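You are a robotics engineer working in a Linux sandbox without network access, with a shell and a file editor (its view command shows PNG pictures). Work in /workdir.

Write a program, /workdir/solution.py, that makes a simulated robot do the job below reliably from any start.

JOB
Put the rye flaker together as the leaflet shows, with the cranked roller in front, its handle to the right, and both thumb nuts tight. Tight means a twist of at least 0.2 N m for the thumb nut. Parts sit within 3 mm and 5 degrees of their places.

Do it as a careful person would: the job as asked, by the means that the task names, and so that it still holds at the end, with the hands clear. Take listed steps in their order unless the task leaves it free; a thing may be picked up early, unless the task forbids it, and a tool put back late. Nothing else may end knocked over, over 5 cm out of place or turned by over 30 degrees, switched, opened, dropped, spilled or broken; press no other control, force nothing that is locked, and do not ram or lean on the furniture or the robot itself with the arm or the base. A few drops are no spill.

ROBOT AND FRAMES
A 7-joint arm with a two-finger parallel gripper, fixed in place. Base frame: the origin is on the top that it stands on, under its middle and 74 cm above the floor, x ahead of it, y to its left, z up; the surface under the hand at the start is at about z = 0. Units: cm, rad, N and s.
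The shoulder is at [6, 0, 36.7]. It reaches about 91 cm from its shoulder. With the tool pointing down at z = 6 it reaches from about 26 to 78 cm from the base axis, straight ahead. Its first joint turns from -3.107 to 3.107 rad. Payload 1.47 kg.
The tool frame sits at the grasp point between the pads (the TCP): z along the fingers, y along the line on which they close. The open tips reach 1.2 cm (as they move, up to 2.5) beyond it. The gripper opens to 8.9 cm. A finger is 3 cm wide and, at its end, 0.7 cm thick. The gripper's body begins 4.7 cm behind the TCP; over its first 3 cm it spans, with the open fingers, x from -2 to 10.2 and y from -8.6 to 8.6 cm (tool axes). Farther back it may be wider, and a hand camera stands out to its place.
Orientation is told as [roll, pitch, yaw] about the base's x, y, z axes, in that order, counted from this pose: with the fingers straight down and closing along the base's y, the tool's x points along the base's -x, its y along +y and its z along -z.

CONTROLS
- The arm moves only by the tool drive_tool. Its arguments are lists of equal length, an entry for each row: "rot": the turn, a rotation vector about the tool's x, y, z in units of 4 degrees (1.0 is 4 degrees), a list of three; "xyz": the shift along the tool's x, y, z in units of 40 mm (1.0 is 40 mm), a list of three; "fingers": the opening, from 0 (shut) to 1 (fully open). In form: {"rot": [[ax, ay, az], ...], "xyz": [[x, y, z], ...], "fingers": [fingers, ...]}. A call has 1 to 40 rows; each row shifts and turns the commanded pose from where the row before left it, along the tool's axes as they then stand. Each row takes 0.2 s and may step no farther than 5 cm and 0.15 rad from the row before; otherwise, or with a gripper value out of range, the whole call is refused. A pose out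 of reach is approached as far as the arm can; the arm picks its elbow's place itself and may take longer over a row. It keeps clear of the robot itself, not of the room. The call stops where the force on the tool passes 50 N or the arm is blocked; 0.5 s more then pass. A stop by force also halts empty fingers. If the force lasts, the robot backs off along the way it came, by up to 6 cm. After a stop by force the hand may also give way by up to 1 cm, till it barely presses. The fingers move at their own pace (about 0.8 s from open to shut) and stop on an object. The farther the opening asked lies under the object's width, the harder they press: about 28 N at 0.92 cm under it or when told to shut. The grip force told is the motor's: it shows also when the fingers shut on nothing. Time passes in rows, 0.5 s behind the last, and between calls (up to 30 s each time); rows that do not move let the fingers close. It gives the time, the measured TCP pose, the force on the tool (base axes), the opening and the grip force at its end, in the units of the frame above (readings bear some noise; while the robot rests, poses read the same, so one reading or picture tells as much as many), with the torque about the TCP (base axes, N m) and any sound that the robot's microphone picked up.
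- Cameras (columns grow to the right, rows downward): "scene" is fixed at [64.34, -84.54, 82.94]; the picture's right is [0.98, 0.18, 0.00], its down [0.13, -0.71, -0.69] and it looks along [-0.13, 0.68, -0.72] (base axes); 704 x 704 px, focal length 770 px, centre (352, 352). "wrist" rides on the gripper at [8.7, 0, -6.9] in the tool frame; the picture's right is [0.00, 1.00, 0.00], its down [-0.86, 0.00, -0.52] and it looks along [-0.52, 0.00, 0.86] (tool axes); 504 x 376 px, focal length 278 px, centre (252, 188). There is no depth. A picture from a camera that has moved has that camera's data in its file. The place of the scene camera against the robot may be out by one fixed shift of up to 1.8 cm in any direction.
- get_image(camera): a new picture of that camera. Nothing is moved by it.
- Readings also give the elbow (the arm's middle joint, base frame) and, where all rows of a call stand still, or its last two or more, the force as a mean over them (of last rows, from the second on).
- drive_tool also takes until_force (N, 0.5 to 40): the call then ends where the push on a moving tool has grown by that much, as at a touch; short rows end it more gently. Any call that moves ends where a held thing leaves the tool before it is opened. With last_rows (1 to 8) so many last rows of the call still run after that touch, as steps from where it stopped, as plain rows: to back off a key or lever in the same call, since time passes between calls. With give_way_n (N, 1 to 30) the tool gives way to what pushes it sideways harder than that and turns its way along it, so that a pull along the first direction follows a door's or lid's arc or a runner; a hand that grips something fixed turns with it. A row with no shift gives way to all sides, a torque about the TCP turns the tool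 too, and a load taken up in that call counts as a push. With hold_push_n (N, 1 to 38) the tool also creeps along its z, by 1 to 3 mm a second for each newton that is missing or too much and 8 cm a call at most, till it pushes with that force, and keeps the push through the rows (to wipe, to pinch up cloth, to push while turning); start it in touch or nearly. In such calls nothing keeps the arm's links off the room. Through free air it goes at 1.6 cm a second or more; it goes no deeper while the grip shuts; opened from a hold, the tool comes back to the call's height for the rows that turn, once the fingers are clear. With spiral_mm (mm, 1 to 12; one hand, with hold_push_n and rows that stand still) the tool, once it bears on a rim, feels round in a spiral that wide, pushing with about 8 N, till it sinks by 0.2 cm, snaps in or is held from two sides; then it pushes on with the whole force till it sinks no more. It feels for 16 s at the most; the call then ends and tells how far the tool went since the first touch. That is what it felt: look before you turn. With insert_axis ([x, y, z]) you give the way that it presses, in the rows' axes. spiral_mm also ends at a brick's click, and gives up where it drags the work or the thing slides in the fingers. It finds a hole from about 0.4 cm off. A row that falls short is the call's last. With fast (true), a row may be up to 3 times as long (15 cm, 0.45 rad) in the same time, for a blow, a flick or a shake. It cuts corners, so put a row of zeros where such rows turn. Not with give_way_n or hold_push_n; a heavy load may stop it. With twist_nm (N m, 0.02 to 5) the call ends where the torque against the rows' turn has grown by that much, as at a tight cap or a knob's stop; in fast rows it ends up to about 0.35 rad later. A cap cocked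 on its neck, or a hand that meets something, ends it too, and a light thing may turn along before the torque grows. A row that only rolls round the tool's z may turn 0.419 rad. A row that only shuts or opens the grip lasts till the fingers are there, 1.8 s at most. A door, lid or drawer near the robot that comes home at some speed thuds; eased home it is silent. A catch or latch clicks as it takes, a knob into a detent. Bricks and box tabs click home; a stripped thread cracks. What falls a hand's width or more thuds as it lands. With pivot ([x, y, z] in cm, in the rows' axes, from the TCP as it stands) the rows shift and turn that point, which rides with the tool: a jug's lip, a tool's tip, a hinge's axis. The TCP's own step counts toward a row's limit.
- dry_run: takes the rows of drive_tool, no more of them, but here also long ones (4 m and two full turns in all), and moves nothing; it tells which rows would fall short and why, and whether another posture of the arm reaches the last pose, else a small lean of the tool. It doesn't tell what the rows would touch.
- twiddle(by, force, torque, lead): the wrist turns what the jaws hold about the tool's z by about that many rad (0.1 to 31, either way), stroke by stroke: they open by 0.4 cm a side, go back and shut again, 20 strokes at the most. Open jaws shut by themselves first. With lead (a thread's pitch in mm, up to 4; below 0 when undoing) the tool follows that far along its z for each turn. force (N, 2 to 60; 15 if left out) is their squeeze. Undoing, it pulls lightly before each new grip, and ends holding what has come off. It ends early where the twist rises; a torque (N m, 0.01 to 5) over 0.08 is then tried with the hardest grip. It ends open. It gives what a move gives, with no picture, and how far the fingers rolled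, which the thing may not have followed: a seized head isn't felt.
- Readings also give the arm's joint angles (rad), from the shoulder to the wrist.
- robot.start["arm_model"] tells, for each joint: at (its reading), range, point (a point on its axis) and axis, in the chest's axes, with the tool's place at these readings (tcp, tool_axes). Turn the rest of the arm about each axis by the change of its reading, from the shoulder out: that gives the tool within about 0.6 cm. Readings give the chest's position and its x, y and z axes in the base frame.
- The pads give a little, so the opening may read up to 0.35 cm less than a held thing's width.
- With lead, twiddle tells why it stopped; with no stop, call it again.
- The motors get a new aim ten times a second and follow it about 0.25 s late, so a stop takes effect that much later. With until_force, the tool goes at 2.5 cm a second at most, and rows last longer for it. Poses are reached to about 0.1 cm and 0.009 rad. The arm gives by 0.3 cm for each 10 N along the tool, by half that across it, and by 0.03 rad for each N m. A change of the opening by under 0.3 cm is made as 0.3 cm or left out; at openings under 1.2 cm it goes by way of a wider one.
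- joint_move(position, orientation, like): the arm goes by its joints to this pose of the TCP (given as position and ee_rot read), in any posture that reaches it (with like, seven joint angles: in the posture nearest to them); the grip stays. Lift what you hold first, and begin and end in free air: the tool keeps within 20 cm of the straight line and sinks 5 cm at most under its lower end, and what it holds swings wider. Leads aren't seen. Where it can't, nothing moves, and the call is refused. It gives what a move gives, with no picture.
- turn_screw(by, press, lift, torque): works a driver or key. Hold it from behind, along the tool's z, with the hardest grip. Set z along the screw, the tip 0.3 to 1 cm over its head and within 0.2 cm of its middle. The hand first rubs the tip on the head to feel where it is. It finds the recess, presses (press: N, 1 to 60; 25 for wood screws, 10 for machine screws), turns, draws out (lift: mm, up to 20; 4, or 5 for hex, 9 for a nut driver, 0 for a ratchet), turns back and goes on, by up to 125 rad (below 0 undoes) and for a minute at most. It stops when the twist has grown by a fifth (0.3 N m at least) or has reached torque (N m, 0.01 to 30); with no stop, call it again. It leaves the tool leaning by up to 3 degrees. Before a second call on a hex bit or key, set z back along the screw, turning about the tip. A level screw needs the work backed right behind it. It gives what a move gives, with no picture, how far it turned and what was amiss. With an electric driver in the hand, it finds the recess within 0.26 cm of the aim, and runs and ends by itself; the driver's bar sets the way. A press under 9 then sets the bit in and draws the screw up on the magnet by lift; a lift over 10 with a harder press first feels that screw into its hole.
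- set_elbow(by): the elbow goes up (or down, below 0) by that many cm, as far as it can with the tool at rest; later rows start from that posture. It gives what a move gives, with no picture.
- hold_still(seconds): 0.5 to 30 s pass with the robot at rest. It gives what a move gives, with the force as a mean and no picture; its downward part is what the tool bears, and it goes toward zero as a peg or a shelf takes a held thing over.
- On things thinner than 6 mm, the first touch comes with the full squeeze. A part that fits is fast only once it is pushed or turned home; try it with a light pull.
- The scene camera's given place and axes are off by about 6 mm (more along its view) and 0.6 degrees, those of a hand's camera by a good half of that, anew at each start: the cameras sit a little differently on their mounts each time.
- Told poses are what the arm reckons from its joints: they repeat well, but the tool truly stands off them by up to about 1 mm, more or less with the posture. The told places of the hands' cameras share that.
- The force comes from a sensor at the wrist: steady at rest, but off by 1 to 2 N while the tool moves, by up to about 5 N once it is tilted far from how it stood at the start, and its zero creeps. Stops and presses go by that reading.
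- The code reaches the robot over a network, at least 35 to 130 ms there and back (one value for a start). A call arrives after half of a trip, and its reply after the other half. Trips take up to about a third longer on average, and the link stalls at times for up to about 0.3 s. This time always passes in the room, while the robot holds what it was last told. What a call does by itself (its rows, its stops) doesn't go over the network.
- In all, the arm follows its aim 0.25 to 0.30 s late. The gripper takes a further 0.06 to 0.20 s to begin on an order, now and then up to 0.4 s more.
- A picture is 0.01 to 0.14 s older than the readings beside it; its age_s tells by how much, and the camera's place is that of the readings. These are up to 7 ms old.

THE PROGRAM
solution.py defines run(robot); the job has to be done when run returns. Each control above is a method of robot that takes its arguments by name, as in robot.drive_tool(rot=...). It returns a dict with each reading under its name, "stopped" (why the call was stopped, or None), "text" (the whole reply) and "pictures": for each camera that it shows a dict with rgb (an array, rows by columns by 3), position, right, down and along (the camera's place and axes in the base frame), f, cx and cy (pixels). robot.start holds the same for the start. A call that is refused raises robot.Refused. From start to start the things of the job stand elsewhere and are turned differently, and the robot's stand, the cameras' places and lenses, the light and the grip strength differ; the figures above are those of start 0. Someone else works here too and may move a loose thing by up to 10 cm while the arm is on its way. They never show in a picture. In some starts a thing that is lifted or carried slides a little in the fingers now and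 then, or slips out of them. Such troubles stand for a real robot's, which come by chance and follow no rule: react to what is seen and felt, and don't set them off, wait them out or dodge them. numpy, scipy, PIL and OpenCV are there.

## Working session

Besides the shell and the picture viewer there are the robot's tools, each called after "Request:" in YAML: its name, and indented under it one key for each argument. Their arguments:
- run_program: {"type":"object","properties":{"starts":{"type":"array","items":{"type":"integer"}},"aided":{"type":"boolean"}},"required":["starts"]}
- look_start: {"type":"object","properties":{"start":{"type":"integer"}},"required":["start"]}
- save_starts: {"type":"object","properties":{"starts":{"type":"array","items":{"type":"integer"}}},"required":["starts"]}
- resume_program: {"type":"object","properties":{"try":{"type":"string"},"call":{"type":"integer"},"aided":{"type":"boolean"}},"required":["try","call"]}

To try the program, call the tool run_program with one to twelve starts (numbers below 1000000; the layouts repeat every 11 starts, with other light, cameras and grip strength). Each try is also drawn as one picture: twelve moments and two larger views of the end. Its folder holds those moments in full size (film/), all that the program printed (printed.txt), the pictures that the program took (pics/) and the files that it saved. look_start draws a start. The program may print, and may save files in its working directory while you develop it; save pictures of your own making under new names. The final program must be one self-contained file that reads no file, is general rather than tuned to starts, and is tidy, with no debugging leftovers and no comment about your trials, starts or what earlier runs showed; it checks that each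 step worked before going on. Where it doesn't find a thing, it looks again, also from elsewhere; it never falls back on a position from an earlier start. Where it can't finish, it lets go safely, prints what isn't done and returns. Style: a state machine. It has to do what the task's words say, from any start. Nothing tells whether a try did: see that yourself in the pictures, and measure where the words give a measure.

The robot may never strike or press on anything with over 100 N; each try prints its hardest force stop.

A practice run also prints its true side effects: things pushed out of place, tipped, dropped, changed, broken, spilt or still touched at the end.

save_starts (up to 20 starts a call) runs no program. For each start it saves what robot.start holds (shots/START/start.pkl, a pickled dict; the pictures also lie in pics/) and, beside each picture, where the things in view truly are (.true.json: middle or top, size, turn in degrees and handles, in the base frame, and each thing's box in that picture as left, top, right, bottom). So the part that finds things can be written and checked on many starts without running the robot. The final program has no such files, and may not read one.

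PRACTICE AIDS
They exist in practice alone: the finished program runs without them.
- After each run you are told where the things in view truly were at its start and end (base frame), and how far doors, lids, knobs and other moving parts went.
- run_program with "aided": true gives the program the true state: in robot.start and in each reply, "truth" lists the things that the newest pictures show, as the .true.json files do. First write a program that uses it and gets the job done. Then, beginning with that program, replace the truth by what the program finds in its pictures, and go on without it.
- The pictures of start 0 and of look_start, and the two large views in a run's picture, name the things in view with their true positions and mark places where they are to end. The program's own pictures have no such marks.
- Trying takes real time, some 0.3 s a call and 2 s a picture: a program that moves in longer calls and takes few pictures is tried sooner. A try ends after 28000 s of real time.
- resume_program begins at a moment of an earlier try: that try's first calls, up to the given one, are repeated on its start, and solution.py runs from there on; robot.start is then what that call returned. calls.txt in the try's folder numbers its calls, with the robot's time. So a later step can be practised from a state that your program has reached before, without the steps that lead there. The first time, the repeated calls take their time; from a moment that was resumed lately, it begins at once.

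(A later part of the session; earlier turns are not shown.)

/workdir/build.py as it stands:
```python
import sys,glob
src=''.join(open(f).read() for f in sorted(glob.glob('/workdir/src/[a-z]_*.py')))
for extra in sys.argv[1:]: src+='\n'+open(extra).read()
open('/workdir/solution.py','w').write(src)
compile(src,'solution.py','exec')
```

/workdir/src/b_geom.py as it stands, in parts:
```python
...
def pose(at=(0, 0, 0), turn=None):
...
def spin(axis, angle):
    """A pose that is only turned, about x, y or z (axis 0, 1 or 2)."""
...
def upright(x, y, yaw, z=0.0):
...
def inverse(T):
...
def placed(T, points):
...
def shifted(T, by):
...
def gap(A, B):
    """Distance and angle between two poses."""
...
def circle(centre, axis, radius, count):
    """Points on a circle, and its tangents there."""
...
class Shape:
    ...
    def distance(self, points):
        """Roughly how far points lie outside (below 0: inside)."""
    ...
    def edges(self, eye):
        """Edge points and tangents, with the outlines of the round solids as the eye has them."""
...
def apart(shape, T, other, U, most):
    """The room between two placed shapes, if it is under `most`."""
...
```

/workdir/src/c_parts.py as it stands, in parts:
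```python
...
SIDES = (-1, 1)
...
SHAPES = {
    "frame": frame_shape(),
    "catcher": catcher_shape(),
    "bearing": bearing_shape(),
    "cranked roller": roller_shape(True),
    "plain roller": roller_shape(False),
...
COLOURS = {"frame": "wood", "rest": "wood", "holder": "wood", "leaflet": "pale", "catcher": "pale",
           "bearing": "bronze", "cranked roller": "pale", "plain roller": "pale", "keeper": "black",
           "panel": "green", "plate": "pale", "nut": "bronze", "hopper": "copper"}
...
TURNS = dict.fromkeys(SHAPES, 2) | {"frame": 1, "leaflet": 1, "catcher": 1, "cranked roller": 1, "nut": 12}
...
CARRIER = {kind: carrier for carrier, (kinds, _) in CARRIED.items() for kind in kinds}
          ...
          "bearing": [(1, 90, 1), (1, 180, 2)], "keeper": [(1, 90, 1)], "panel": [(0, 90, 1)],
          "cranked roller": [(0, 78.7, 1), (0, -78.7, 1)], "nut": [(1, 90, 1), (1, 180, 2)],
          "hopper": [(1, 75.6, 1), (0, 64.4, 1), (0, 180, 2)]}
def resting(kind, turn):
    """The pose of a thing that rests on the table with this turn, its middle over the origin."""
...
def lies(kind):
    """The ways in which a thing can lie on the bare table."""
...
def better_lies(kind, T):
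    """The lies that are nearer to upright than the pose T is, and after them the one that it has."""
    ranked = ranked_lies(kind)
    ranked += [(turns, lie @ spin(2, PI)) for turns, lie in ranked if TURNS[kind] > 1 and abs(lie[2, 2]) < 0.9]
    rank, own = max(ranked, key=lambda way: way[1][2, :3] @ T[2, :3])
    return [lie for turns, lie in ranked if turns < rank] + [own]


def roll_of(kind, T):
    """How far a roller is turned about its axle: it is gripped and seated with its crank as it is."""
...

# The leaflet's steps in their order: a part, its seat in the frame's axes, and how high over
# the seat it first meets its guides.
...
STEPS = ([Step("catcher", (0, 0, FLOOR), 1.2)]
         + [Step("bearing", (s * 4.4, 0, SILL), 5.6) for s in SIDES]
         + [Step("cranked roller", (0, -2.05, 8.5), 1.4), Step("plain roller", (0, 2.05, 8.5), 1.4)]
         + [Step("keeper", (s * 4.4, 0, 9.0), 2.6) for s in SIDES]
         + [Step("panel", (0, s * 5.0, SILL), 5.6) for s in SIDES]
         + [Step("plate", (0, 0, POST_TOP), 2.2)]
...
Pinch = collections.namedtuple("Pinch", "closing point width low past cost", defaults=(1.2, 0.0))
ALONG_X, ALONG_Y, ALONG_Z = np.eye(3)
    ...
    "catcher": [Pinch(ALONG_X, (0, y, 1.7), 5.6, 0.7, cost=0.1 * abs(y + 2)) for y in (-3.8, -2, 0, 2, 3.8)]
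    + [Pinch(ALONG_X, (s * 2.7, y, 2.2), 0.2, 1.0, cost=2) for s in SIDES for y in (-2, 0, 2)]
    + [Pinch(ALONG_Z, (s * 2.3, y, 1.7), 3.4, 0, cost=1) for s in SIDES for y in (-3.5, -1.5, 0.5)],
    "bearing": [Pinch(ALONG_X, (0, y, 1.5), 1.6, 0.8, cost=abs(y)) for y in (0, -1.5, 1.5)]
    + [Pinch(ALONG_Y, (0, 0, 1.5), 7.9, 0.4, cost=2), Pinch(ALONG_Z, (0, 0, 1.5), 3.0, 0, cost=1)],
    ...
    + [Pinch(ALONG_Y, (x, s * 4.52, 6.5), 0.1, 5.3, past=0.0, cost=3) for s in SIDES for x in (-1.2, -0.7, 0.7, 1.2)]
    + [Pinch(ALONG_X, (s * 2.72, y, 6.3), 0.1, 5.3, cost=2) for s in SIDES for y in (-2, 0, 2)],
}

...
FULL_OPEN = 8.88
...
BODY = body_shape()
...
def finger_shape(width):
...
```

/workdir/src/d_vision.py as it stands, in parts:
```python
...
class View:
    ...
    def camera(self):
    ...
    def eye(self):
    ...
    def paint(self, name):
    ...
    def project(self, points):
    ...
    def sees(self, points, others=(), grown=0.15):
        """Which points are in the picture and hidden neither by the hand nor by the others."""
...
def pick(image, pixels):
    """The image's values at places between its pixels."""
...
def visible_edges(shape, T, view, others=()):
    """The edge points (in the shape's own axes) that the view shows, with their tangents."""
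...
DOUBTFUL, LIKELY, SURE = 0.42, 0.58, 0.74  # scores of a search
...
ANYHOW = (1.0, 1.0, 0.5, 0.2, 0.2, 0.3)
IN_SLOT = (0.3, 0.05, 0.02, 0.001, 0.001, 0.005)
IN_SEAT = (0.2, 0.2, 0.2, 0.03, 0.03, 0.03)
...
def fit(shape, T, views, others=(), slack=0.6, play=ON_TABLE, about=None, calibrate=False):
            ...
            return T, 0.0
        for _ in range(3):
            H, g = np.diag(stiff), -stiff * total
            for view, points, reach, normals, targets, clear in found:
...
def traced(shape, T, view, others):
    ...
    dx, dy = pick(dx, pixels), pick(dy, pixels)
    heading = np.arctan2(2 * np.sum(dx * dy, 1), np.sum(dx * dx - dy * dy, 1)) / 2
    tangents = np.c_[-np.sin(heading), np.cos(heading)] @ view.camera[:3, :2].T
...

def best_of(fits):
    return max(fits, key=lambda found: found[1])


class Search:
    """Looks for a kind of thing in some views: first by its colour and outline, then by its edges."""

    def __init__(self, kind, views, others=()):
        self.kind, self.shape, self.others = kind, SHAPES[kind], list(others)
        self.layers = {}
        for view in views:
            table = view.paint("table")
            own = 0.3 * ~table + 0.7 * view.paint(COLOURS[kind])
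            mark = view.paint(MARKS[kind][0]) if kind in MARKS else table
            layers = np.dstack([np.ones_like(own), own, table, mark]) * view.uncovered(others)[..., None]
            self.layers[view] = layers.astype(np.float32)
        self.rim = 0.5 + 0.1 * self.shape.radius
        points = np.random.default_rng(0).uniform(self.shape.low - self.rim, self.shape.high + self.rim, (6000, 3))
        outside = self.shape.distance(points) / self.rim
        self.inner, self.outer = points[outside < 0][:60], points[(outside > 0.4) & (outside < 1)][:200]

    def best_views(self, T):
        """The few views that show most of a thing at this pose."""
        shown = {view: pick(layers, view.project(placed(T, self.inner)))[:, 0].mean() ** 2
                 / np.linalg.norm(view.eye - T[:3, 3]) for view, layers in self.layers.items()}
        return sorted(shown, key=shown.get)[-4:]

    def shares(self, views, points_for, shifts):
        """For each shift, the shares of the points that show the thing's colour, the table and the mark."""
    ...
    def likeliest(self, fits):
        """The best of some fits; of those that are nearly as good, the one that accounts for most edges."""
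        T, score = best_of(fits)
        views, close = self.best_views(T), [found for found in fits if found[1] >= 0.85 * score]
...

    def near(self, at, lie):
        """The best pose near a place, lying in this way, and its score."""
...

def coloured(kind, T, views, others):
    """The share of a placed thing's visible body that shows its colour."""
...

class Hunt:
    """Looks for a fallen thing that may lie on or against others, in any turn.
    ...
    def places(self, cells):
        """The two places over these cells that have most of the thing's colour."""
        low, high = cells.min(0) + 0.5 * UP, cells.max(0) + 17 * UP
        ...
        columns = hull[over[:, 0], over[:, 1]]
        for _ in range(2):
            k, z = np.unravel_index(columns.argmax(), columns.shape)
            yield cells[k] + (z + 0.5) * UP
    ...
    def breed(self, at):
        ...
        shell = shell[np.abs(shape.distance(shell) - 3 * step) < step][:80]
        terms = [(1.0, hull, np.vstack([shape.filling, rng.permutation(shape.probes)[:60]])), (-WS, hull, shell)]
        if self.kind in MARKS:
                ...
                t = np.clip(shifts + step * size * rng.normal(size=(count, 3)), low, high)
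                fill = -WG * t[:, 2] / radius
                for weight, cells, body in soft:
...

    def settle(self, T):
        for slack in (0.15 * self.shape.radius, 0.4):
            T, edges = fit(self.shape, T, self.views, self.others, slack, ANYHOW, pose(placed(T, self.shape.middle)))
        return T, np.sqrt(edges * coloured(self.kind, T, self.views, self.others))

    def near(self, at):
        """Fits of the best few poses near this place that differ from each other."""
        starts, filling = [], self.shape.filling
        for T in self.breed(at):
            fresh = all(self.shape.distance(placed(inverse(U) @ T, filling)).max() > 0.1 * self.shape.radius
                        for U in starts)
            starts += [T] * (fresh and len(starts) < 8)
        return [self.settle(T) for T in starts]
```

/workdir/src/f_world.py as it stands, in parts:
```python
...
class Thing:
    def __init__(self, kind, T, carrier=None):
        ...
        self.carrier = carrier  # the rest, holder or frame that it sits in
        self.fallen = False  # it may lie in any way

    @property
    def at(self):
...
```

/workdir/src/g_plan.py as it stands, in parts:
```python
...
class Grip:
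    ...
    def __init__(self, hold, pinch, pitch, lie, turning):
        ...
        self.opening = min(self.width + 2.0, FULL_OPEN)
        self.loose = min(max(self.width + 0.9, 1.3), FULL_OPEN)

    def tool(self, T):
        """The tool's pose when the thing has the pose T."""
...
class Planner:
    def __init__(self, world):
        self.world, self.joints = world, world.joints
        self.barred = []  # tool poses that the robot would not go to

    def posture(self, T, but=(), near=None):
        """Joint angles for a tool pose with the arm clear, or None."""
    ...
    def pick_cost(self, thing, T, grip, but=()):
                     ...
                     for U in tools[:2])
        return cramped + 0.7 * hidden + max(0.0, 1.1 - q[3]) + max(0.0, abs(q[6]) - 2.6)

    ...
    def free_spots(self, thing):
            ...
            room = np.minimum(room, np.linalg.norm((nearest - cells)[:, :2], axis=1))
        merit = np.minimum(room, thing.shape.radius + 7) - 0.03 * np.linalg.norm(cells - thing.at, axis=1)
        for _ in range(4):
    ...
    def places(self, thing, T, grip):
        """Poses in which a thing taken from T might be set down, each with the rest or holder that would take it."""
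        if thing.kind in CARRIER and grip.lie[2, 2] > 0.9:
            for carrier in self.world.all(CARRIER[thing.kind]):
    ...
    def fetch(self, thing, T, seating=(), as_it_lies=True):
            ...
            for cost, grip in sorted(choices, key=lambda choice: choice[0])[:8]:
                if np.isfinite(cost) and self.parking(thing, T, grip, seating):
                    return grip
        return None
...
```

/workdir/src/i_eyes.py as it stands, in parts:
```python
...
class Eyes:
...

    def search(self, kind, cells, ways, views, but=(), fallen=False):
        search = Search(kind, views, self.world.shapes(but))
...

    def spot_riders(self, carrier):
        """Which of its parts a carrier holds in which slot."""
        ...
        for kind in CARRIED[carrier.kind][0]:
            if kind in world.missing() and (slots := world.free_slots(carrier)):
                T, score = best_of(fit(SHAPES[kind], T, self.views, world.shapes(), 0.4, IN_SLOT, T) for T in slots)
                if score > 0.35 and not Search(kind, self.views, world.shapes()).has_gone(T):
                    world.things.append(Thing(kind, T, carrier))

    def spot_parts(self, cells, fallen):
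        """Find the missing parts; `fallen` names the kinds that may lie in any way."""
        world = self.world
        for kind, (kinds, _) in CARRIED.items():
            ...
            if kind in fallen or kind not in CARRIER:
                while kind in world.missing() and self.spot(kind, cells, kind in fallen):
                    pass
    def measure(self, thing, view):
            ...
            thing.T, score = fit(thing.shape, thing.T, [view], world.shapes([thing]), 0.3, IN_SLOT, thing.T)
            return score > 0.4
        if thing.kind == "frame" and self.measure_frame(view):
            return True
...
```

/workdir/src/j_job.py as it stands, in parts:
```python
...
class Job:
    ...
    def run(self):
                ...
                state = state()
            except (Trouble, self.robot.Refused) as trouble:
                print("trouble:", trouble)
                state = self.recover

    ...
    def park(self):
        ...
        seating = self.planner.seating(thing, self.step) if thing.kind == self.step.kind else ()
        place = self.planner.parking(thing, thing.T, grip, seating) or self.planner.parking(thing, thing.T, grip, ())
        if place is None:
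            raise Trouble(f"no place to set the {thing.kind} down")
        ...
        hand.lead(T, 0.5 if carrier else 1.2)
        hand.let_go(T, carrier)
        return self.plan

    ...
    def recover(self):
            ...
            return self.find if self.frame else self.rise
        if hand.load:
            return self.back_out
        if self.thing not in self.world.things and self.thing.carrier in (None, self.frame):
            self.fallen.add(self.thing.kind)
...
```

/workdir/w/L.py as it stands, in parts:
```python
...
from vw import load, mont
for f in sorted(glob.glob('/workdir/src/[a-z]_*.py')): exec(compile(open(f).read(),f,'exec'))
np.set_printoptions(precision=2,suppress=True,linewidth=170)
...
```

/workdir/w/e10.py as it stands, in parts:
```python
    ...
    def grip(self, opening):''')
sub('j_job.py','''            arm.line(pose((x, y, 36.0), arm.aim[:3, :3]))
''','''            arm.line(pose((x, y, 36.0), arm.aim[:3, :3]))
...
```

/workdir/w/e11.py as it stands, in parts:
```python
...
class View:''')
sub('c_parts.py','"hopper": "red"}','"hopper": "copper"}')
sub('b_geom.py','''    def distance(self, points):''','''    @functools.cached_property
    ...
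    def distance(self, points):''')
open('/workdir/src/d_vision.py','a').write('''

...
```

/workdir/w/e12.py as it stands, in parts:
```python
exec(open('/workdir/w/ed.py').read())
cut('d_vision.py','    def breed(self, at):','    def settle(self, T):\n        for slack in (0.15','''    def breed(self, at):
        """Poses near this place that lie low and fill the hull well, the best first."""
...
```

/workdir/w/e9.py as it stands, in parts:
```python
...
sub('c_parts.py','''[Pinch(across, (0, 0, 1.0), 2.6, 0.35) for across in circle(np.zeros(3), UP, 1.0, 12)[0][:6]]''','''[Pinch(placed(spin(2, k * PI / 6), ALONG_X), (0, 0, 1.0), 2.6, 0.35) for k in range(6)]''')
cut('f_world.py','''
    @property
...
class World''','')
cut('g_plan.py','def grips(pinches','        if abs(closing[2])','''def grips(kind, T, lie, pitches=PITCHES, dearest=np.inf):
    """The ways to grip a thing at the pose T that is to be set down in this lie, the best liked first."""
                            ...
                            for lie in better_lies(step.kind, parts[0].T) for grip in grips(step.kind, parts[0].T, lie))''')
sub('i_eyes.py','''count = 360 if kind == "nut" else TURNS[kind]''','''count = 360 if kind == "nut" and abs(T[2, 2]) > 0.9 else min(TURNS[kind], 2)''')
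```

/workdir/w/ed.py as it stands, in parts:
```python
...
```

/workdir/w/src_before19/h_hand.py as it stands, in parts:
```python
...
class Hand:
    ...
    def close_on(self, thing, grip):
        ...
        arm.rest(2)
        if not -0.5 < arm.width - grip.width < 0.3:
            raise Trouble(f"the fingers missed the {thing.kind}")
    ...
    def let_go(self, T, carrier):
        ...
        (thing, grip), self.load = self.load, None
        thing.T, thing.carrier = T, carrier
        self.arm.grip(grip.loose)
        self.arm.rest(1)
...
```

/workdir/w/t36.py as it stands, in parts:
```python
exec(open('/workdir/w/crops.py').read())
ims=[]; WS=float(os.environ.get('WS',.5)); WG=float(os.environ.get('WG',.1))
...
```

```bash
cd /workdir && cp -r src w/src_before24 && cat > w/e1.py <<'EOF'
exec(open('/workdir/w/ed.py').read())
# ---- parts
sub('c_parts.py','''"nut": [(1, 90, 1), (1, 180, 2)],''','''"nut": [(1, 38, 1), (1, 90, 1), (1, 180, 2)],''')
sub('c_parts.py','''    """The lies that are nearer to upright than the pose T is, and after them the one that it has."""
''','''    """The lies that are nearer to upright than the pose T is, and after them the one that it has."""
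    if CARRIER.get(kind) == "rest":
        return [resting(kind, roll_of(kind, T))]
''')
sub('c_parts.py','''# The leaflet's steps in their order''','''def right_way_up(kind, T):
    """Of the poses in which a thing looks as at T, the most upright."""
    if kind == "plain roller":
        return T @ inverse(roll_of(kind, T))
    if kind in ("keeper", "panel") and T[2, 2] < 0:
        return T @ pose(2 * SHAPES[kind].middle) @ spin(0, PI)
    return T


# The leaflet's steps in their order''')
sub('c_parts.py','''for s in SIDES for y in (-2, 0, 2)],
}''','''for s in SIDES for y in (-2, 0, 2)]
    + [Pinch(ALONG_Y, (0, 0, 0.1), 4.4, 0, cost=3), Pinch(ALONG_X, (0, 0, 0.1), 3.0, 0, cost=3)],
}''')
# ---- vision
sub('d_vision.py','(-WS, hull, shell)','(-0.55, hull, shell)')
sub('d_vision.py','-WG * t[:, 2]','-0.05 * t[:, 2]')
sub('d_vision.py','''def best_of(fits):
    return max(fits, key=lambda found: found[1])
''','''def best_of(fits):
    return max(fits, key=lambda found: found[1])


def evidence(shape, T, views, others):
    """The edges that speak for a pose less those that speak against it."""
    hits, count = tally(shape, T, views, others)
    return 2 * hits - count


def likeliest(shape, fits, views, others):
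    """The best of some fits; of those that are nearly as good, the one that accounts for most edges."""
    close = [found for found in fits if found[1] >= 0.85 * best_of(fits)[1]]
    return max(close, key=lambda found: evidence(shape, found[0], views, others))


def coloured(kind, T, views, others):
    """The share of a placed thing's visible body that shows its colour."""
    points = placed(T, SHAPES[kind].filling)
    shown = np.concatenate([pick(np.float32(view.paint(COLOURS[kind])), view.project(points[view.sees(points, others)]))
                            for view in views])
    return shown.sum() / (len(shown) + 3)


def likeness(kind, T, views, others):
    """A score for a pose that counts both edges and colour, whatever lies round the thing."""
    return np.sqrt(agreement(SHAPES[kind], T, views, others) * coloured(kind, T, views, others))
''')
cut('d_vision.py','''        """The best of some fits; of those that are nearly as good, the one that accounts for most edges."""
        T, score = best_of(fits)''','''    def near(self, at, lie):''','''        return likeliest(self.shape, fits, self.best_views(best_of(fits)[0]), self.others)

''')
s=open('/workdir/src/d_vision.py').read()
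i=s.rindex('def coloured('); j=s.index('class Hunt'); open('/workdir/src/d_vision.py','w').write(s[:i]+s[j:])
sub('d_vision.py','"""The two places over','"""The three places over')
sub('d_vision.py','''        for _ in range(2):
            k, z =''','''        for _ in range(3):
            k, z =''')
cut('d_vision.py','''    def settle(self, T):
        for slack in (0.15''',None,'''    def settle(self, T):
        for slack in (0.15 * self.shape.radius, 0.4):
            T, _ = fit(self.shape, T, self.views, self.others, slack, ANYHOW, pose(placed(T, self.shape.middle)))
        return right_way_up(self.kind, T), likeness(self.kind, T, self.views, self.others)

    def near(self, at):
        """The best pose near a place, and its score."""
        starts, filling = [], self.shape.filling
        for T in self.breed(at):
            fresh = all(self.shape.distance(placed(inverse(U) @ T, filling)).max() > 0.1 * self.shape.radius
                        for U in starts)
            starts += [T] * (fresh and len(starts) < 8)
        return likeliest(self.shape, [self.settle(T) for T in starts], self.views, self.others)
''')
# ---- world
sub('f_world.py','''        self.fallen = False  # it may lie in any way
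''','''        self.fallen = False  # it may lie in any way
        self.propped = False  # it lies on or against something
''')
# ---- eyes
cut('i_eyes.py','    def search(self, kind','    def spot_riders','''    def search(self, kind, cells, ways, views, but=()):
        return Search(kind, views, self.world.shapes(but)).among(cells, ways)

    def spot(self, kind, cells):
        """Add an upright thing to the world if the pictures show one; a doubtful one is seen from closer."""
        T, score = self.search(kind, cells, [np.eye(4)], self.views)
        if DOUBTFUL < score < 0.68:
            middle = placed(T, SHAPES[kind].middle)
            self.look_round(middle, 30.0, (-0.9, 0.9))
            T, score = self.search(kind, self.world.cells(middle, 4.0), [np.eye(4)], self.views)
        if score > LIKELY:
            self.world.things.append(Thing(kind, T))
        return score > LIKELY

    def spot_fallen(self, kind, cells):
        """The same for a part that may lie in any way, on the table or on other things."""
        world, shape, tried = self.world, SHAPES[kind], []
        T, score = self.search(kind, cells, lies(kind), self.views)
        for at in itertools.chain([placed(T, shape.middle)] * (score > DOUBTFUL),
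                                  Hunt(kind, self.views, world.things).places(cells)):
            if all(np.linalg.norm(at - other) > shape.radius for other in tried):
                tried.append(at)
                self.look_round(at, 30.0, (-0.9, 0.9))
                if thing := self.make_out(kind, at):
                    world.things.append(thing)
                    return True
        return False

    def make_out(self, kind, at):
        """The fallen part that the nearest pictures show at this place, or None."""
        views = sorted(self.views, key=lambda view: np.linalg.norm(view.eye - at) + 99 * ~view.sees(at[None])[0])[:5]
        shape, others = SHAPES[kind], self.world.shapes()
        flat, score = self.search(kind, self.world.cells(at, 4.0), lies(kind), views)
        free, merit = Hunt(kind, views, self.world.things).near(at)
        if score > LIKELY:
            propped = evidence(shape, free, views, others) > 1.2 * max(evidence(shape, flat, views, others), 0) + 20
        elif merit > LIKELY:
            propped = True
        else:
            return None
        thing = Thing(kind, free if propped else flat)
        thing.fallen, thing.propped = True, propped
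        return thing

''')
cut('i_eyes.py','''            if kind in world.missing() and (slots''','    def spot_parts','''            if kind in world.missing() and (slots := world.free_slots(carrier)):
                shifts = (0, -1, 1, -2, 2, -3, 3) if kind == "panel" else (0,)
                slots = [slot @ pose((x, 0, 0)) for slot in slots for x in shifts]
                T, score = best_of(fit(SHAPES[kind], T, self.views, world.shapes(), 0.4, IN_SLOT, T) for T in slots)
                if score > 0.35 and coloured(kind, T, self.views, world.shapes()) > 0.4:
                    world.things.append(Thing(kind, T, carrier))

''')
sub('i_eyes.py','''                while kind in world.missing() and self.spot(kind, cells, kind in fallen):''','''                while kind in world.missing() and (self.spot_fallen if kind in fallen else self.spot)(kind, cells):''')
sub('i_eyes.py','''            return score > 0.4
        if thing.kind == "frame"''','''            return score > 0.4 and coloured(thing.kind, thing.T, [view], world.shapes([thing])) > 0.3
        if thing.propped:
            thing.T, _ = fit(thing.shape, thing.T, [view], world.shapes([thing]), 0.4, IN_SEAT, pose(thing.middle))
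            return likeness(thing.kind, thing.T, [view], world.shapes([thing])) > DOUBTFUL
        if thing.kind == "frame"''')
# ---- hand
sub('h_hand.py','''        if not -0.5 < arm.width - grip.width < 0.3:''','''        empty = arm.width < 0.1 and grip.width > 0.3
        if empty or not -0.5 < arm.width - grip.width < 0.3:''')
sub('h_hand.py','''        thing.T, thing.carrier = T, carrier
''','''        thing.T, thing.carrier, thing.propped = T, carrier, False
''')
# ---- planner
sub('g_plan.py','''        self.loose = min(max(self.width + 0.9, 1.3), FULL_OPEN)
''','''        self.loose = min(max(self.width + 0.9, 1.3), FULL_OPEN)
        self.place = None  # where it was planned to set the thing down
''')
sub('g_plan.py','''would not go to
''','''would not go to
        self.snags = []  # tool poses at which something went wrong
''')
sub('g_plan.py','''        return cramped + 0.7 * hidden +''','''        failed = sum(far < APPROACH + 1 and angle < 0.25 for far, angle in (gap(tool, U) for U in self.snags))
        return cramped + 0.7 * hidden + failed +''')
sub('g_plan.py','''        merit = np.minimum(room, thing.shape.radius + 7)''','''        for T in self.snags:
            room = np.minimum(room, np.linalg.norm((T[:3, 3] - cells)[:, :2], axis=1))
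        merit = np.minimum(room, thing.shape.radius + 7)''')
cut('g_plan.py','''        if thing.kind in CARRIER and grip.lie[2, 2] > 0.9:''','''        heading =''','''        slotted = grip.lie[:3, :3] if CARRIER.get(thing.kind) == "rest" else np.eye(3)
        if thing.kind in CARRIER and slotted[2] @ grip.lie[2, :3] > 0.9:
            for carrier in self.world.all(CARRIER[thing.kind]):
                yield from ((slot @ pose(turn=slotted), carrier) for slot in self.world.free_slots(carrier))
            if all(lie[2, :3] @ grip.lie[2, :3] < 0.95 for lie in lies(thing.kind)):
                return
''')
sub('g_plan.py','''                if np.isfinite(cost) and self.parking(thing, T, grip, seating):
                    return grip''','''                grip.place = np.isfinite(cost) and self.parking(thing, T, grip, seating)
                if grip.place:
                    return grip''')
# ---- job
sub('j_job.py','''        place = self.planner.parking(thing, thing.T, grip, seating) or self.planner.parking(thing, thing.T, grip, ())
        if place is None:''','''        parking = functools.partial(self.planner.parking, thing, thing.T, grip)
        place, grip.place = parking(seating) or grip.place or parking(()), None
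        if place is None:''')
sub('j_job.py','''        hand.let_go(T, carrier)
''','''        hand.let_go(T @ inverse(roll_of(thing.kind, T)) if carrier else T, carrier)  # a crank swings down
''')
sub('j_job.py','''        if hand.load:
            return self.back_out
        if self.thing not in''','''        self.planner.snags.append(arm.aim)
        if hand.load:
            return self.back_out
        if self.thing not in''')
EOF
python3 w/e1.py && python3 build.py && awk 'length>120' src/*.py; cat > w/t37.py <<'EOF'
exec(open('/workdir/w/crops.py').read())
# make_out on recorded drops
class H: pass
ims=[]
sel=[int(a) for a in sys.argv[2:]] or range(len(CASES))
for n in sel:
    run,kind,at,a,b=CASES[n]
    sh,J,W,P=rebuild(run,a); t0=time.time(); ii=range(a,a+5 if b-a>=5 else b)
    vs=[view(sh[i]) for i in ii]
    h=H(); h.world=W; h.look_at=lambda *a,**k:[]; E=Eyes(h); E.views=vs
    lost=np.r_[at[:2],0]+(3,4,0); rec=[]
    _s=Eyes.search; _n=Hunt.near
    def s_(self,*a): r=_s(self,*a); rec.append('flat %.2f ev %d'%(r[1],evidence(SHAPES[kind],r[0],vs,W.shapes()))); return r
    def n_(self,*a): r=_n(self,*a); rec.append('free %.2f ev %d'%(r[1],evidence(SHAPES[kind],r[0],vs,W.shapes()))); return r
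    Eyes.search=s_; Hunt.near=n_
    ok=E.spot_fallen(kind,W.cells(lost,25.)); Eyes.search=_s; Hunt.near=_n
    t=W.things[-1] if ok else None
    print(n,kind,rec,*(('err',t.middle-at,'up %.2f'%t.T[2,2],t.propped) if ok else ('NONE',)),'%.0fs'%(time.time()-t0),flush=True)
    oth=W.shapes([t]); c0=t.middle if ok else np.array(at,float)
    v=max(vs,key=lambda v:v.sees(c0+SHAPES[kind].filling-SHAPES[kind].middle,oth).mean()+0.01*v.camera[2,2]); c=v.project(c0); r=v.f*max(4,SHAPES[kind].radius*1.4)/np.linalg.norm(v.eye-at)
    M=np.array([[125/r,0,125-c[0]*125/r],[0,125/r,125-c[1]*125/r]]); im=cv2.warpAffine(np.ascontiguousarray(v.rgb[:,:,::-1]),M,(250,250),flags=cv2.INTER_CUBIC)
    if ok:
      for p in v.project(placed(t.T,visible_edges(t.shape,t.T,v,oth)[0]))@M[:,:2].T+M[:,2]: cv2.circle(im,(int(p[0]*8),int(p[1]*8)),6,(255,0,255),-1,cv2.LINE_AA,3)
    cv2.putText(im,'%d'%n,(3,14),0,.5,(0,255,255)); ims.append(im)
    if ok:
        step=next(s for s in STEPS if s.kind==kind); t0=time.time()
        for o in W.loose(kind):
            if o is not t: o.kind='x'
        TURNS['x']=2; W.unknown=8.5
        m=P.move_for(step); print('    move',m and (m[0].kind,m[1].width,round(m[1].cost,1),m[2]),'%.0fs'%(time.time()-t0),flush=True)
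while len(ims)%5: ims.append(ims[0]*0)
cv2.imwrite(sys.argv[1],np.vstack([np.hstack(ims[i:i+5]) for i in range(0,len(ims),5)]))
EOF
(python3 w/t37.py w/a.png 0 1 2 3 4 5 6 7 8 > w/o1.txt 2>&1 &) ; python3 w/t37.py w/b.png 9 10 11 12 13 14 15 16 17 > w/o2.txt 2>&1; sleep 20; cat w/o1.txt w/o2.txt
```

```text
0 panel ['flat 0.00 ev 0', 'flat 0.00 ev 0', 'free 0.97 ev 807'] err [ 0.1  -0.06 -0.14] up 0.01 True 8s
Traceback (most recent call last):
  File "/workdir/w/t37.py", line 16, in <module>
    ok=E.spot_fallen(kind,W.cells(lost,25.)); Eyes.search=_s; Hunt.near=_n
  File "/workdir/src/i_eyes.py", line 94, in spot_fallen
    for at in itertools.chain([placed(T, shape.middle)] * (score > DOUBTFUL),
                              ~~~~~~~~~~~~~~~~~~~~~~~~~~^~~~~~~~~~~~~~~~~~~~
TypeError: can't multiply sequence by non-int of type 'numpy.bool'
```

```bash
cd /workdir && python3 - <<'EOF'
exec(open('/workdir/w/ed.py').read())
sub('i_eyes.py','''        for at in itertools.chain([placed(T, shape.middle)] * (score > DOUBTFUL),
                                  Hunt(kind, self.views, world.things).places(cells)):''','''        on_table = [placed(T, shape.middle)] if score > DOUBTFUL else []
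        for at in itertools.chain(on_table, Hunt(kind, self.views, world.things).places(cells)):''')
sub('d_vision.py','''            starts += [T] * (fresh and len(starts) < 8)''','''            if fresh and len(starts) < 8:
                starts.append(T)''')
sub('j_job.py','''            except (Trouble, self.robot.Refused) as trouble:
                print("trouble:", trouble)
                state = self.recover''','''            except Exception as trouble:  # whatever it is, the part in hand must not be left hanging
                print("trouble:", trouble)
                state = None if state == self.give_up else self.recover''')
EOF
python3 w/t37.py w/a.png 0 1 2 3 4 5 6 7 8 > w/o1.txt 2>&1 & python3 w/t37.py w/b.png 9 10 11 12 13 14 15 16 17 > w/o2.txt 2>&1; wait; cat w/o1.txt w/o2.txt
```

```text
0 panel ['flat 0.00 ev 0', 'flat 0.00 ev 0', 'free 0.97 ev 807'] err [ 0.1  -0.06 -0.14] up 0.01 True 6s
    move None 8s
1 nut ['flat 0.75 ev 412', 'flat 0.79 ev 412', 'free 0.86 ev 530'] err [-0.04 -0.08 -0.16] up -0.88 True 10s
    move ('nut', 2.6, np.float64(2.8), True) 5s
2 hopper ['flat 0.72 ev 468', 'flat 0.44 ev -989', 'free 0.79 ev 505'] err [ 0.03 -0.11 -0.08] up 0.25 True 18s
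    move ('hopper', 4.4, np.float64(3.5), True) 6s
3 plate ['flat 0.54 ev -640', 'flat 0.54 ev -589', 'free 0.92 ev 1968'] err [ 0.06 -0.05 -0.19] up 0.96 True 12s
    move ('plate', 3.9, np.float64(0.5), False) 1s
4 cranked roller ['flat 0.41 ev -332', 'flat 0.36 ev -511', 'free 0.72 ev 739'] err [ 0.11  0.04 -0.08] up 0.61 True 14s
    move None 1s
5 panel ['flat 0.54 ev 16', 'flat 0.54 ev 17', 'free 0.95 ev 528'] err [0.13 0.01 0.1 ] up 0.03 True 4s
    move ('panel', 5.6, np.float64(3.2), True) 2s
6 keeper ['flat 0.53 ev -139', 'flat 0.55 ev -139', 'free 0.63 ev -47'] err [-12.48   4.99  -2.22] up 0.52 True 9s
    move ('catcher', 0.2, np.float64(2.0), True) 4s
7 nut ['flat 0.87 ev 472', 'flat 0.87 ev 466', 'free 0.80 ev 267'] err [ 0.11  0.03 -0.02] up 0.79 False 8s
    move None 4s
8 nut ['flat 0.00 ev 0', 'flat 0.00 ev 0', 'free 0.84 ev 308'] err [-0.32 -0.19  0.02] up -0.10 True 3s
    move ('plate', 3.9, np.float64(1.0), True) 1s
9 cranked roller ['flat 0.59 ev 267', 'flat 0.59 ev 269', 'free 0.75 ev 1007'] err [-0.    0.02 -0.09] up -0.95 True 20s
    move ('cranked roller', 3.0, np.float64(0.3), False) 1s
10 panel ['flat 0.00 ev 0', 'flat 0.00 ev 0', 'free 0.64 ev 85'] err [-0.84  0.19  4.09] up 0.22 True 5s
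    move None 7s
11 cranked roller ['flat 0.35 ev -353', 'flat 0.37 ev -247', 'free 0.81 ev 1145'] err [-0.08 -0.02 -0.12] up -0.02 True 18s
    move ('cranked roller', 4.0, np.float64(0.0), False) 1s
12 panel ['flat 0.00 ev 0', 'flat 0.00 ev 0', 'free 0.92 ev 837'] err [ 0.05  0.04 -0.07] up 0.01 True 6s
    move ('panel', 5.6, np.float64(2.7), True) 1s
13 nut ['flat 0.41 ev 167', 'flat 0.00 ev 0', 'free 0.81 ev 444'] err [ 0.01  0.02 -0.19] up 0.00 True 9s
    move None 1s
14 plate ['flat 0.62 ev -162', 'flat 0.59 ev -338', 'free 0.93 ev 2102'] err [-0.04 -0.01 -0.16] up 0.96 True 14s
    move ('plate', 3.9, np.float64(0.0), False) 0s
15 plain roller ['flat 0.77 ev 474', 'flat 0.76 ev 469', 'free 0.83 ev 562'] err [-9.    4.13 -0.07] up 1.00 False 6s
    move ('plain roller', 4.0, np.float64(0.0), False) 0s
16 hopper ['flat 0.76 ev 793', 'flat 0.76 ev 788', 'free 0.80 ev 804'] err [-0.1  -0.12 -0.01] up 1.00 False 9s
    move ('hopper', 5.54, np.float64(0.0), False) 0s
17 plain roller ['flat 0.83 ev 348', 'flat 0.83 ev 347', 'free 0.43 ev -445'] err [ 0.18  0.04 -0.07] up 1.00 False 5s
    move None 3s
```

```bash
cd /workdir && python3 -c "
import cv2,numpy as np
cv2.imwrite('w/c.png',np.vstack([cv2.imread('w/a.png'),cv2.imread('w/b.png')]))"
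```

```text
(no output)
```

View /workdir/w/c.png

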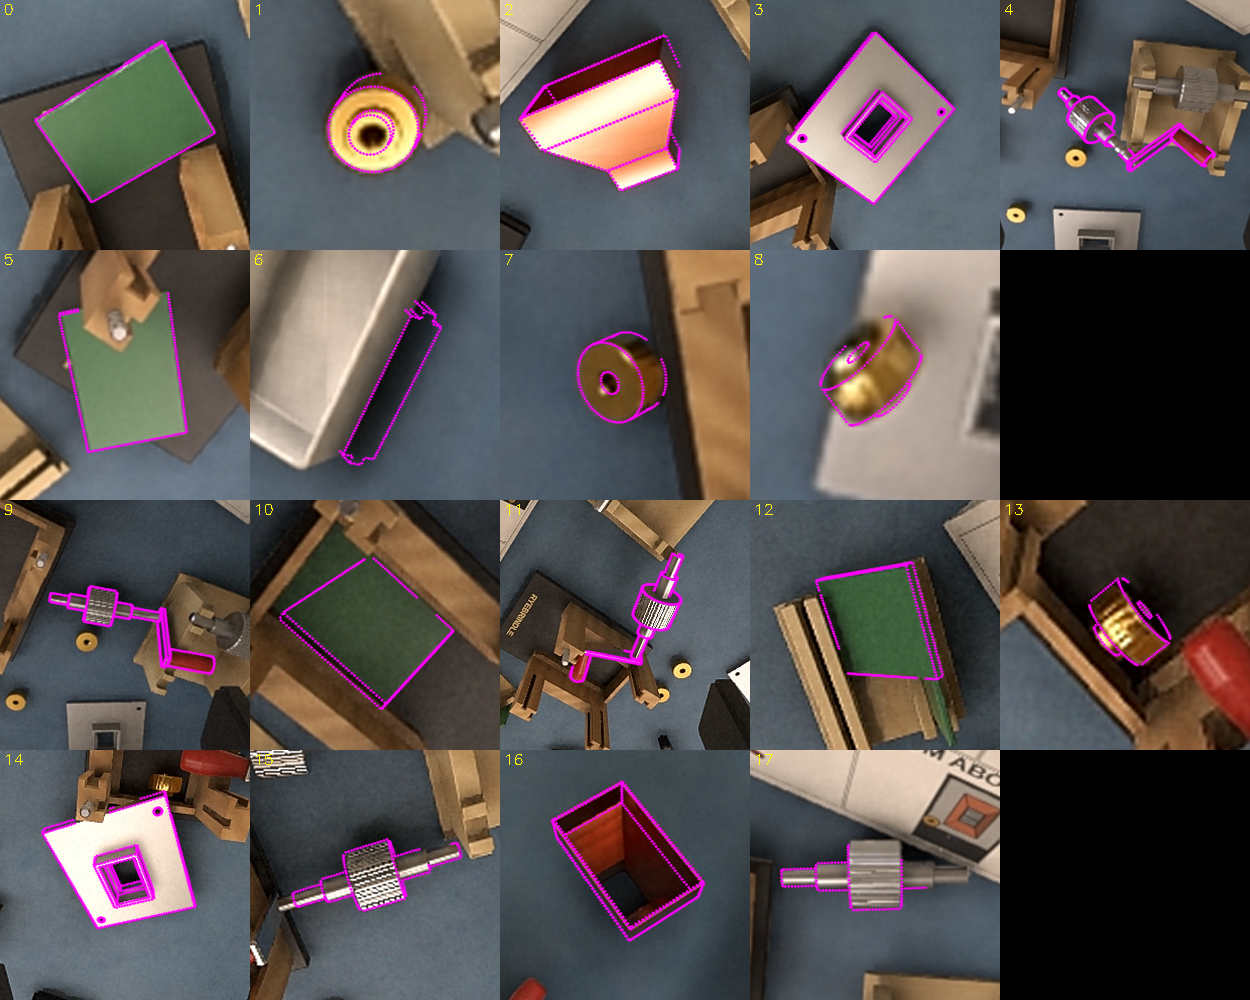

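```bash
cd /workdir && python3 - <<'EOF'
exec(open('/workdir/w/ed.py').read())
sub('i_eyes.py','''        if score > LIKELY:
            propped = evidence(shape, free, views, others) > 1.2 * max(evidence(shape, flat, views, others), 0) + 20
        elif merit > LIKELY:
            propped = True
        else:
            return None
''','''        rival = max(evidence(shape, flat, views, others), 0) if score > LIKELY else 0
        propped = merit > LIKELY and evidence(shape, free, views, others) > 1.2 * rival + 20
        if not propped and score < LIKELY:
            return None
''')
EOF
cat > w/t38.py <<'EOF'
exec(open('/workdir/w/crops.py').read())
class H: pass
for n in map(int,sys.argv[1:]):
    run,kind,at,a,b=CASES[n]
    sh,J,W,P=rebuild(run,a); ii=range(a,a+5 if b-a>=5 else b)
    f='/workdir/w/case%d.pkl'%n
    if not os.path.exists(f):
        h=H(); h.world=W; E=Eyes(h); E.views=[view(sh[i]) for i in ii]
        pickle.dump(E.make_out(kind,np.array(at)).T,open(f,'wb'))
    t=Thing(kind,pickle.load(open(f,'rb'))); W.things.append(t); W.unknown=8.5
    step=next(s for s in STEPS if s.kind==kind); seating=P.seating(t,step)
    print('==',n,kind,t.at,'axes',t.T[2,:3],'radius %.0f'%J.radius(t.at),'seating',len(seating))
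    for lie in better_lies(kind,t.T):
        G=grips(kind,t.T,lie); print(' lie',lie[2],len(G)); why=collections.Counter()
        for g in G:
            tool=g.tool(t.T); tools=[backed(tool,APPROACH),tool,shifted(tool,LIFT*UP)]
            if P.followed(tools,(t,)) is None: r='ik' if any(J.solve(U) is None for U in tools) else 'arm'
            elif apart(finger_shape(g.width+.6),tool,t.shape,t.T,1.)<SNUG: r='self'
            else:
                r='ok' if np.isfinite(P.pick_cost(t,t.T,g)) else None
                if r=='ok' and not P.parking(t,t.T,g,seating): r='nopark'
                if r is None:
                    r=str(sorted({o.kind+'/'+nm for o in W.things if o is not t for U in dense(tools,2.5) for nm,s in (('f',finger_shape(g.opening)),('b',BODY)) if apart(s,U,o.shape,o.T,1)<SNUG+.5*(nm=='b')}))
            why[g.width,r]+=1
        for k,v in sorted(why.items()): print('   ',k,v)
EOF
python3 w/t38.py 4 17 > w/o1.txt 2>&1 & python3 w/t38.py 7 0 13 > w/o2.txt 2>&1; wait; cat w/o1.txt w/o2.txt
```

```text
== 4 cranked roller [43.83 -7.8   4.04] axes [0.69 0.4  0.61] radius 39 seating 16
 lie [0.   0.55 0.84 5.87] 16
    (4.0, "['frame/b', 'frame/f', 'rest/f']") 2
    (4.0, "['frame/b', 'plain roller/f', 'rest/f']") 1
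    (4.0, "['frame/b', 'rest/f']") 2
    (4.0, "['plain roller/f', 'rest/f']") 5
    (4.0, 'arm') 6
== 17 plain roller [ 56.08 -17.36   1.93] axes [-0.  0.  1.] radius 53 seating 16
 lie [0.   0.   1.   1.93] 52
    (3.0, "['frame/f', 'leaflet/b', 'leaflet/f']") 4
    (3.0, "['frame/f', 'leaflet/f']") 4
    (3.0, "['leaflet/f', 'rest/b']") 3
    (3.0, "['leaflet/f']") 1
    (3.0, "['rest/b']") 3
    (3.0, 'arm') 3
    (3.0, 'ik') 8
    (4.0, "['frame/b', 'leaflet/b', 'leaflet/f', 'rest/f']") 4
    (4.0, "['frame/b', 'leaflet/b', 'leaflet/f']") 4
    (4.0, "['leaflet/b', 'leaflet/f', 'rest/f']") 4
    (4.0, 'arm') 14
== 7 nut [50.41 -0.56  0.45] axes [-0.62  0.    0.79] radius 44 seating 12
 lie [0. 0. 1. 0.] 54
    (2.6, "['catcher/b', 'frame/f']") 1
    (2.6, "['frame/b', 'frame/f']") 10
    (2.6, "['frame/f']") 3
    (2.6, 'arm') 9
    (2.6, 'ik') 6
    (2.6, 'self') 25
 lie [-0.62  0.    0.79  0.46] 26
    (2.6, "['catcher/b', 'frame/f']") 1
    (2.6, "['frame/b', 'frame/f']") 8
    (2.6, "['frame/f']") 3
    (2.6, 'arm') 9
    (2.6, 'ik') 5
== 0 panel [ 55.35 -15.72   1.42] axes [ 0.   -1.    0.01] radius 52 seating 10
 lie [0. 0. 1. 0.] 8
    (7.9, 'arm') 8
 lie [ 0.  -1.   0.   0.2] 104
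    (5.6, "['frame/b', 'frame/f', 'holder/b', 'panel/b']") 3
    (5.6, "['frame/b', 'frame/f', 'panel/b']") 5
    (5.6, "['frame/b', 'frame/f']") 59
    (5.6, "['frame/b']") 4
    (5.6, "['frame/f', 'panel/b']") 1
    (5.6, 'arm') 4
    (5.6, 'ik') 2
    (7.9, "['frame/b', 'frame/f']") 10
    (7.9, "['frame/f']") 6
    (7.9, 'arm') 8
    (7.9, 'ik') 2
== 13 nut [49.3   6.64  2.48] axes [-0.64 -0.77  0.  ] radius 44 seating 12
 lie [0. 0. 1. 0.] 16
    (2.6, "['frame/b', 'frame/f']") 2
    (2.6, 'arm') 12
    (2.6, 'ik') 2
 lie [-1.    0.    0.    1.26] 0
```

```bash
cd /workdir && (python3 w/t9.py 0 3 > w/o1.txt 2>&1 & python3 w/t9.py 8 10 > w/o2.txt 2>&1; wait); cat w/o1.txt w/o2.txt; python3 build.py w/dbg.py
```

```text
 0 (park catc p10 w5.6) bend4,2 catc p0 w5.6 y-11.9,-6.0 13s | bear p0 w1.6 1s | bear p0 w1.6 1s | cran p0 w4.0 1s | plai p0 w3.0 1s | keep p10 w1.6 1s | keep p0 w1.6 1s | pane p0 w0.4 1s | pane p0 w0.4 1s | plat p0 w3.9 1s | nut p0 w2.6 1s | nut p0 w2.6 1s | (park hopp p38 w0.1) hopp p0 w5.5 2s | 
 3 catc p10 w5.6 y-11.9,-5.0 4s | bear p0 w1.6 1s | bear p0 w1.6 1s | cran p0 w4.0 1s | plai p0 w3.0 1s | keep p0 w1.6 0s | keep p20 w1.6 1s | pane p0 w0.4 1s | pane p0 w0.4 1s | bend3,2 plat p10 w5.3 1s | nut p0 w2.6 1s | nut p0 w2.6 1s | hopp p10 w5.5 1s | 
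 8 catcher FAIL 4s | bear p0 w1.6 0s | bear p0 w1.6 1s | (park nut p10 w2.6) cran p0 w4.0 3s | plai p0 w3.0 1s | keep p0 w1.6 0s | keep p0 w1.6 0s | pane p0 w0.4 0s | pane p0 w0.4 1s | bend3,2 plat p10 w3.9 1s | nut p0 w2.6 1s | nut p0 w2.6 1s | hopp p0 w5.5 0s | 
 10 (park catc p10 w5.6) NOROUTE catc p0 w5.6 y-11.9,-6.0 17s | bear p0 w1.6 1s | bear p0 w1.6 1s | bend6,2 cran p20 w3.0 3s | plai p10 w3.0 1s | keep p0 w1.6 1s | keep p0 w1.6 0s | pane p0 w0.4 1s | pane p0 w0.4 0s | plat p0 w3.9 1s | nut p0 w2.6 1s | bend1,3 bend4,2 nut p0 w2.6 1s | hopp p0 w5.5 1s | 
```

```bash
cd /workdir && sed -i "s#glob.glob('/workdir/src/\[a-z\]_\*.py')#glob.glob(os.environ.get('SRC','/workdir/src')+'/[a-z]_*.py')#" w/L.py && (SRC=/workdir/w/src_before24 python3 w/t9.py 8 10 > w/o1.txt 2>&1 & SRC=/workdir/w/src_before19 python3 w/t9.py 8 10 > w/o2.txt 2>&1; wait); cat w/o1.txt; echo; cat w/o2.txt; echo; grep -E "^==|grip tilt|>>>" runs/017_start8/log.txt | head -24
```

```text
 8 catcher FAIL 4s | bear p0 w1.6 1s | bear p0 w1.6 1s | (park nut p10 w2.6) cran p0 w4.0 6s | plai p0 w3.0 1s | keep p0 w1.6 1s | keep p0 w1.6 1s | pane p0 w0.4 1s | pane p0 w0.4 1s | bend3,2 plat p10 w3.9 1s | nut p0 w2.6 1s | nut p0 w2.6 1s | hopp p0 w5.5 1s | 
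 10 (park catc p10 w5.6) NOROUTE catc p0 w5.6 y-11.9,-6.0 16s | bear p0 w1.6 1s | bear p0 w1.6 1s | bend6,2 cran p20 w3.0 2s | plai p10 w3.0 1s | keep p0 w1.6 1s | keep p0 w1.6 1s | pane p0 w0.4 1s | pane p0 w0.4 0s | plat p0 w3.9 1s | nut p0 w2.6 1s | bend1,3 bend4,2 nut p0 w2.6 1s | hopp p0 w5.5 0s | 

 8 (park catc p30 w2.2) NOROUTE catc p0 w5.6 y-11.9,-6.0 16s | bear p0 w1.6 1s | bear p0 w1.6 1s | (park nut p10 w2.6) cran p0 w4.0 5s | plai p0 w3.0 1s | keep p0 w1.6 0s | keep p0 w1.6 0s | pane p0 w0.4 0s | pane p0 w0.4 1s | bend3,2 plat p10 w3.9 1s | nut p0 w2.6 1s | nut p0 w2.6 1s | hopp p0 w5.5 0s | 
 10 (park catc p10 w5.6) NOROUTE catc p0 w5.6 y-11.9,-6.0 17s | bear p0 w1.6 1s | bear p0 w1.6 1s | bend6,2 cran p20 w3.0 2s | plai p10 w3.0 1s | keep p0 w1.6 1s | keep p0 w1.6 1s | pane p0 w0.4 1s | pane p0 w0.4 1s | plat p0 w3.9 1s | nut p0 w2.6 1s | bend1,3 bend4,2 nut p0 w2.6 1s | hopp p0 w5.5 0s | 
== rise None None
== survey None None
== calibrate None None
== find None None
== plan catcher None
    grip tilt 30 w 2.2 cost 3.57 park True at [ 74.68 -46.5    0.  ]
== reach catcher catcher
== take catcher catcher
== park catcher catcher
== plan catcher catcher
    grip tilt 0 w 5.6 cost 0.18 park False at [  0. -56.   0.]
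== reach catcher catcher
== take catcher catcher
== carry catcher catcher
== align catcher catcher
== back_out catcher catcher
== carry catcher catcher
== align catcher catcher
== slide catcher catcher
== push catcher catcher
== check catcher catcher
== plan bearing catcher
    grip tilt 0 w 1.6 cost 0.00 park False at [ 50.8  -12.03   0.02]
== reach bearing bearing
```

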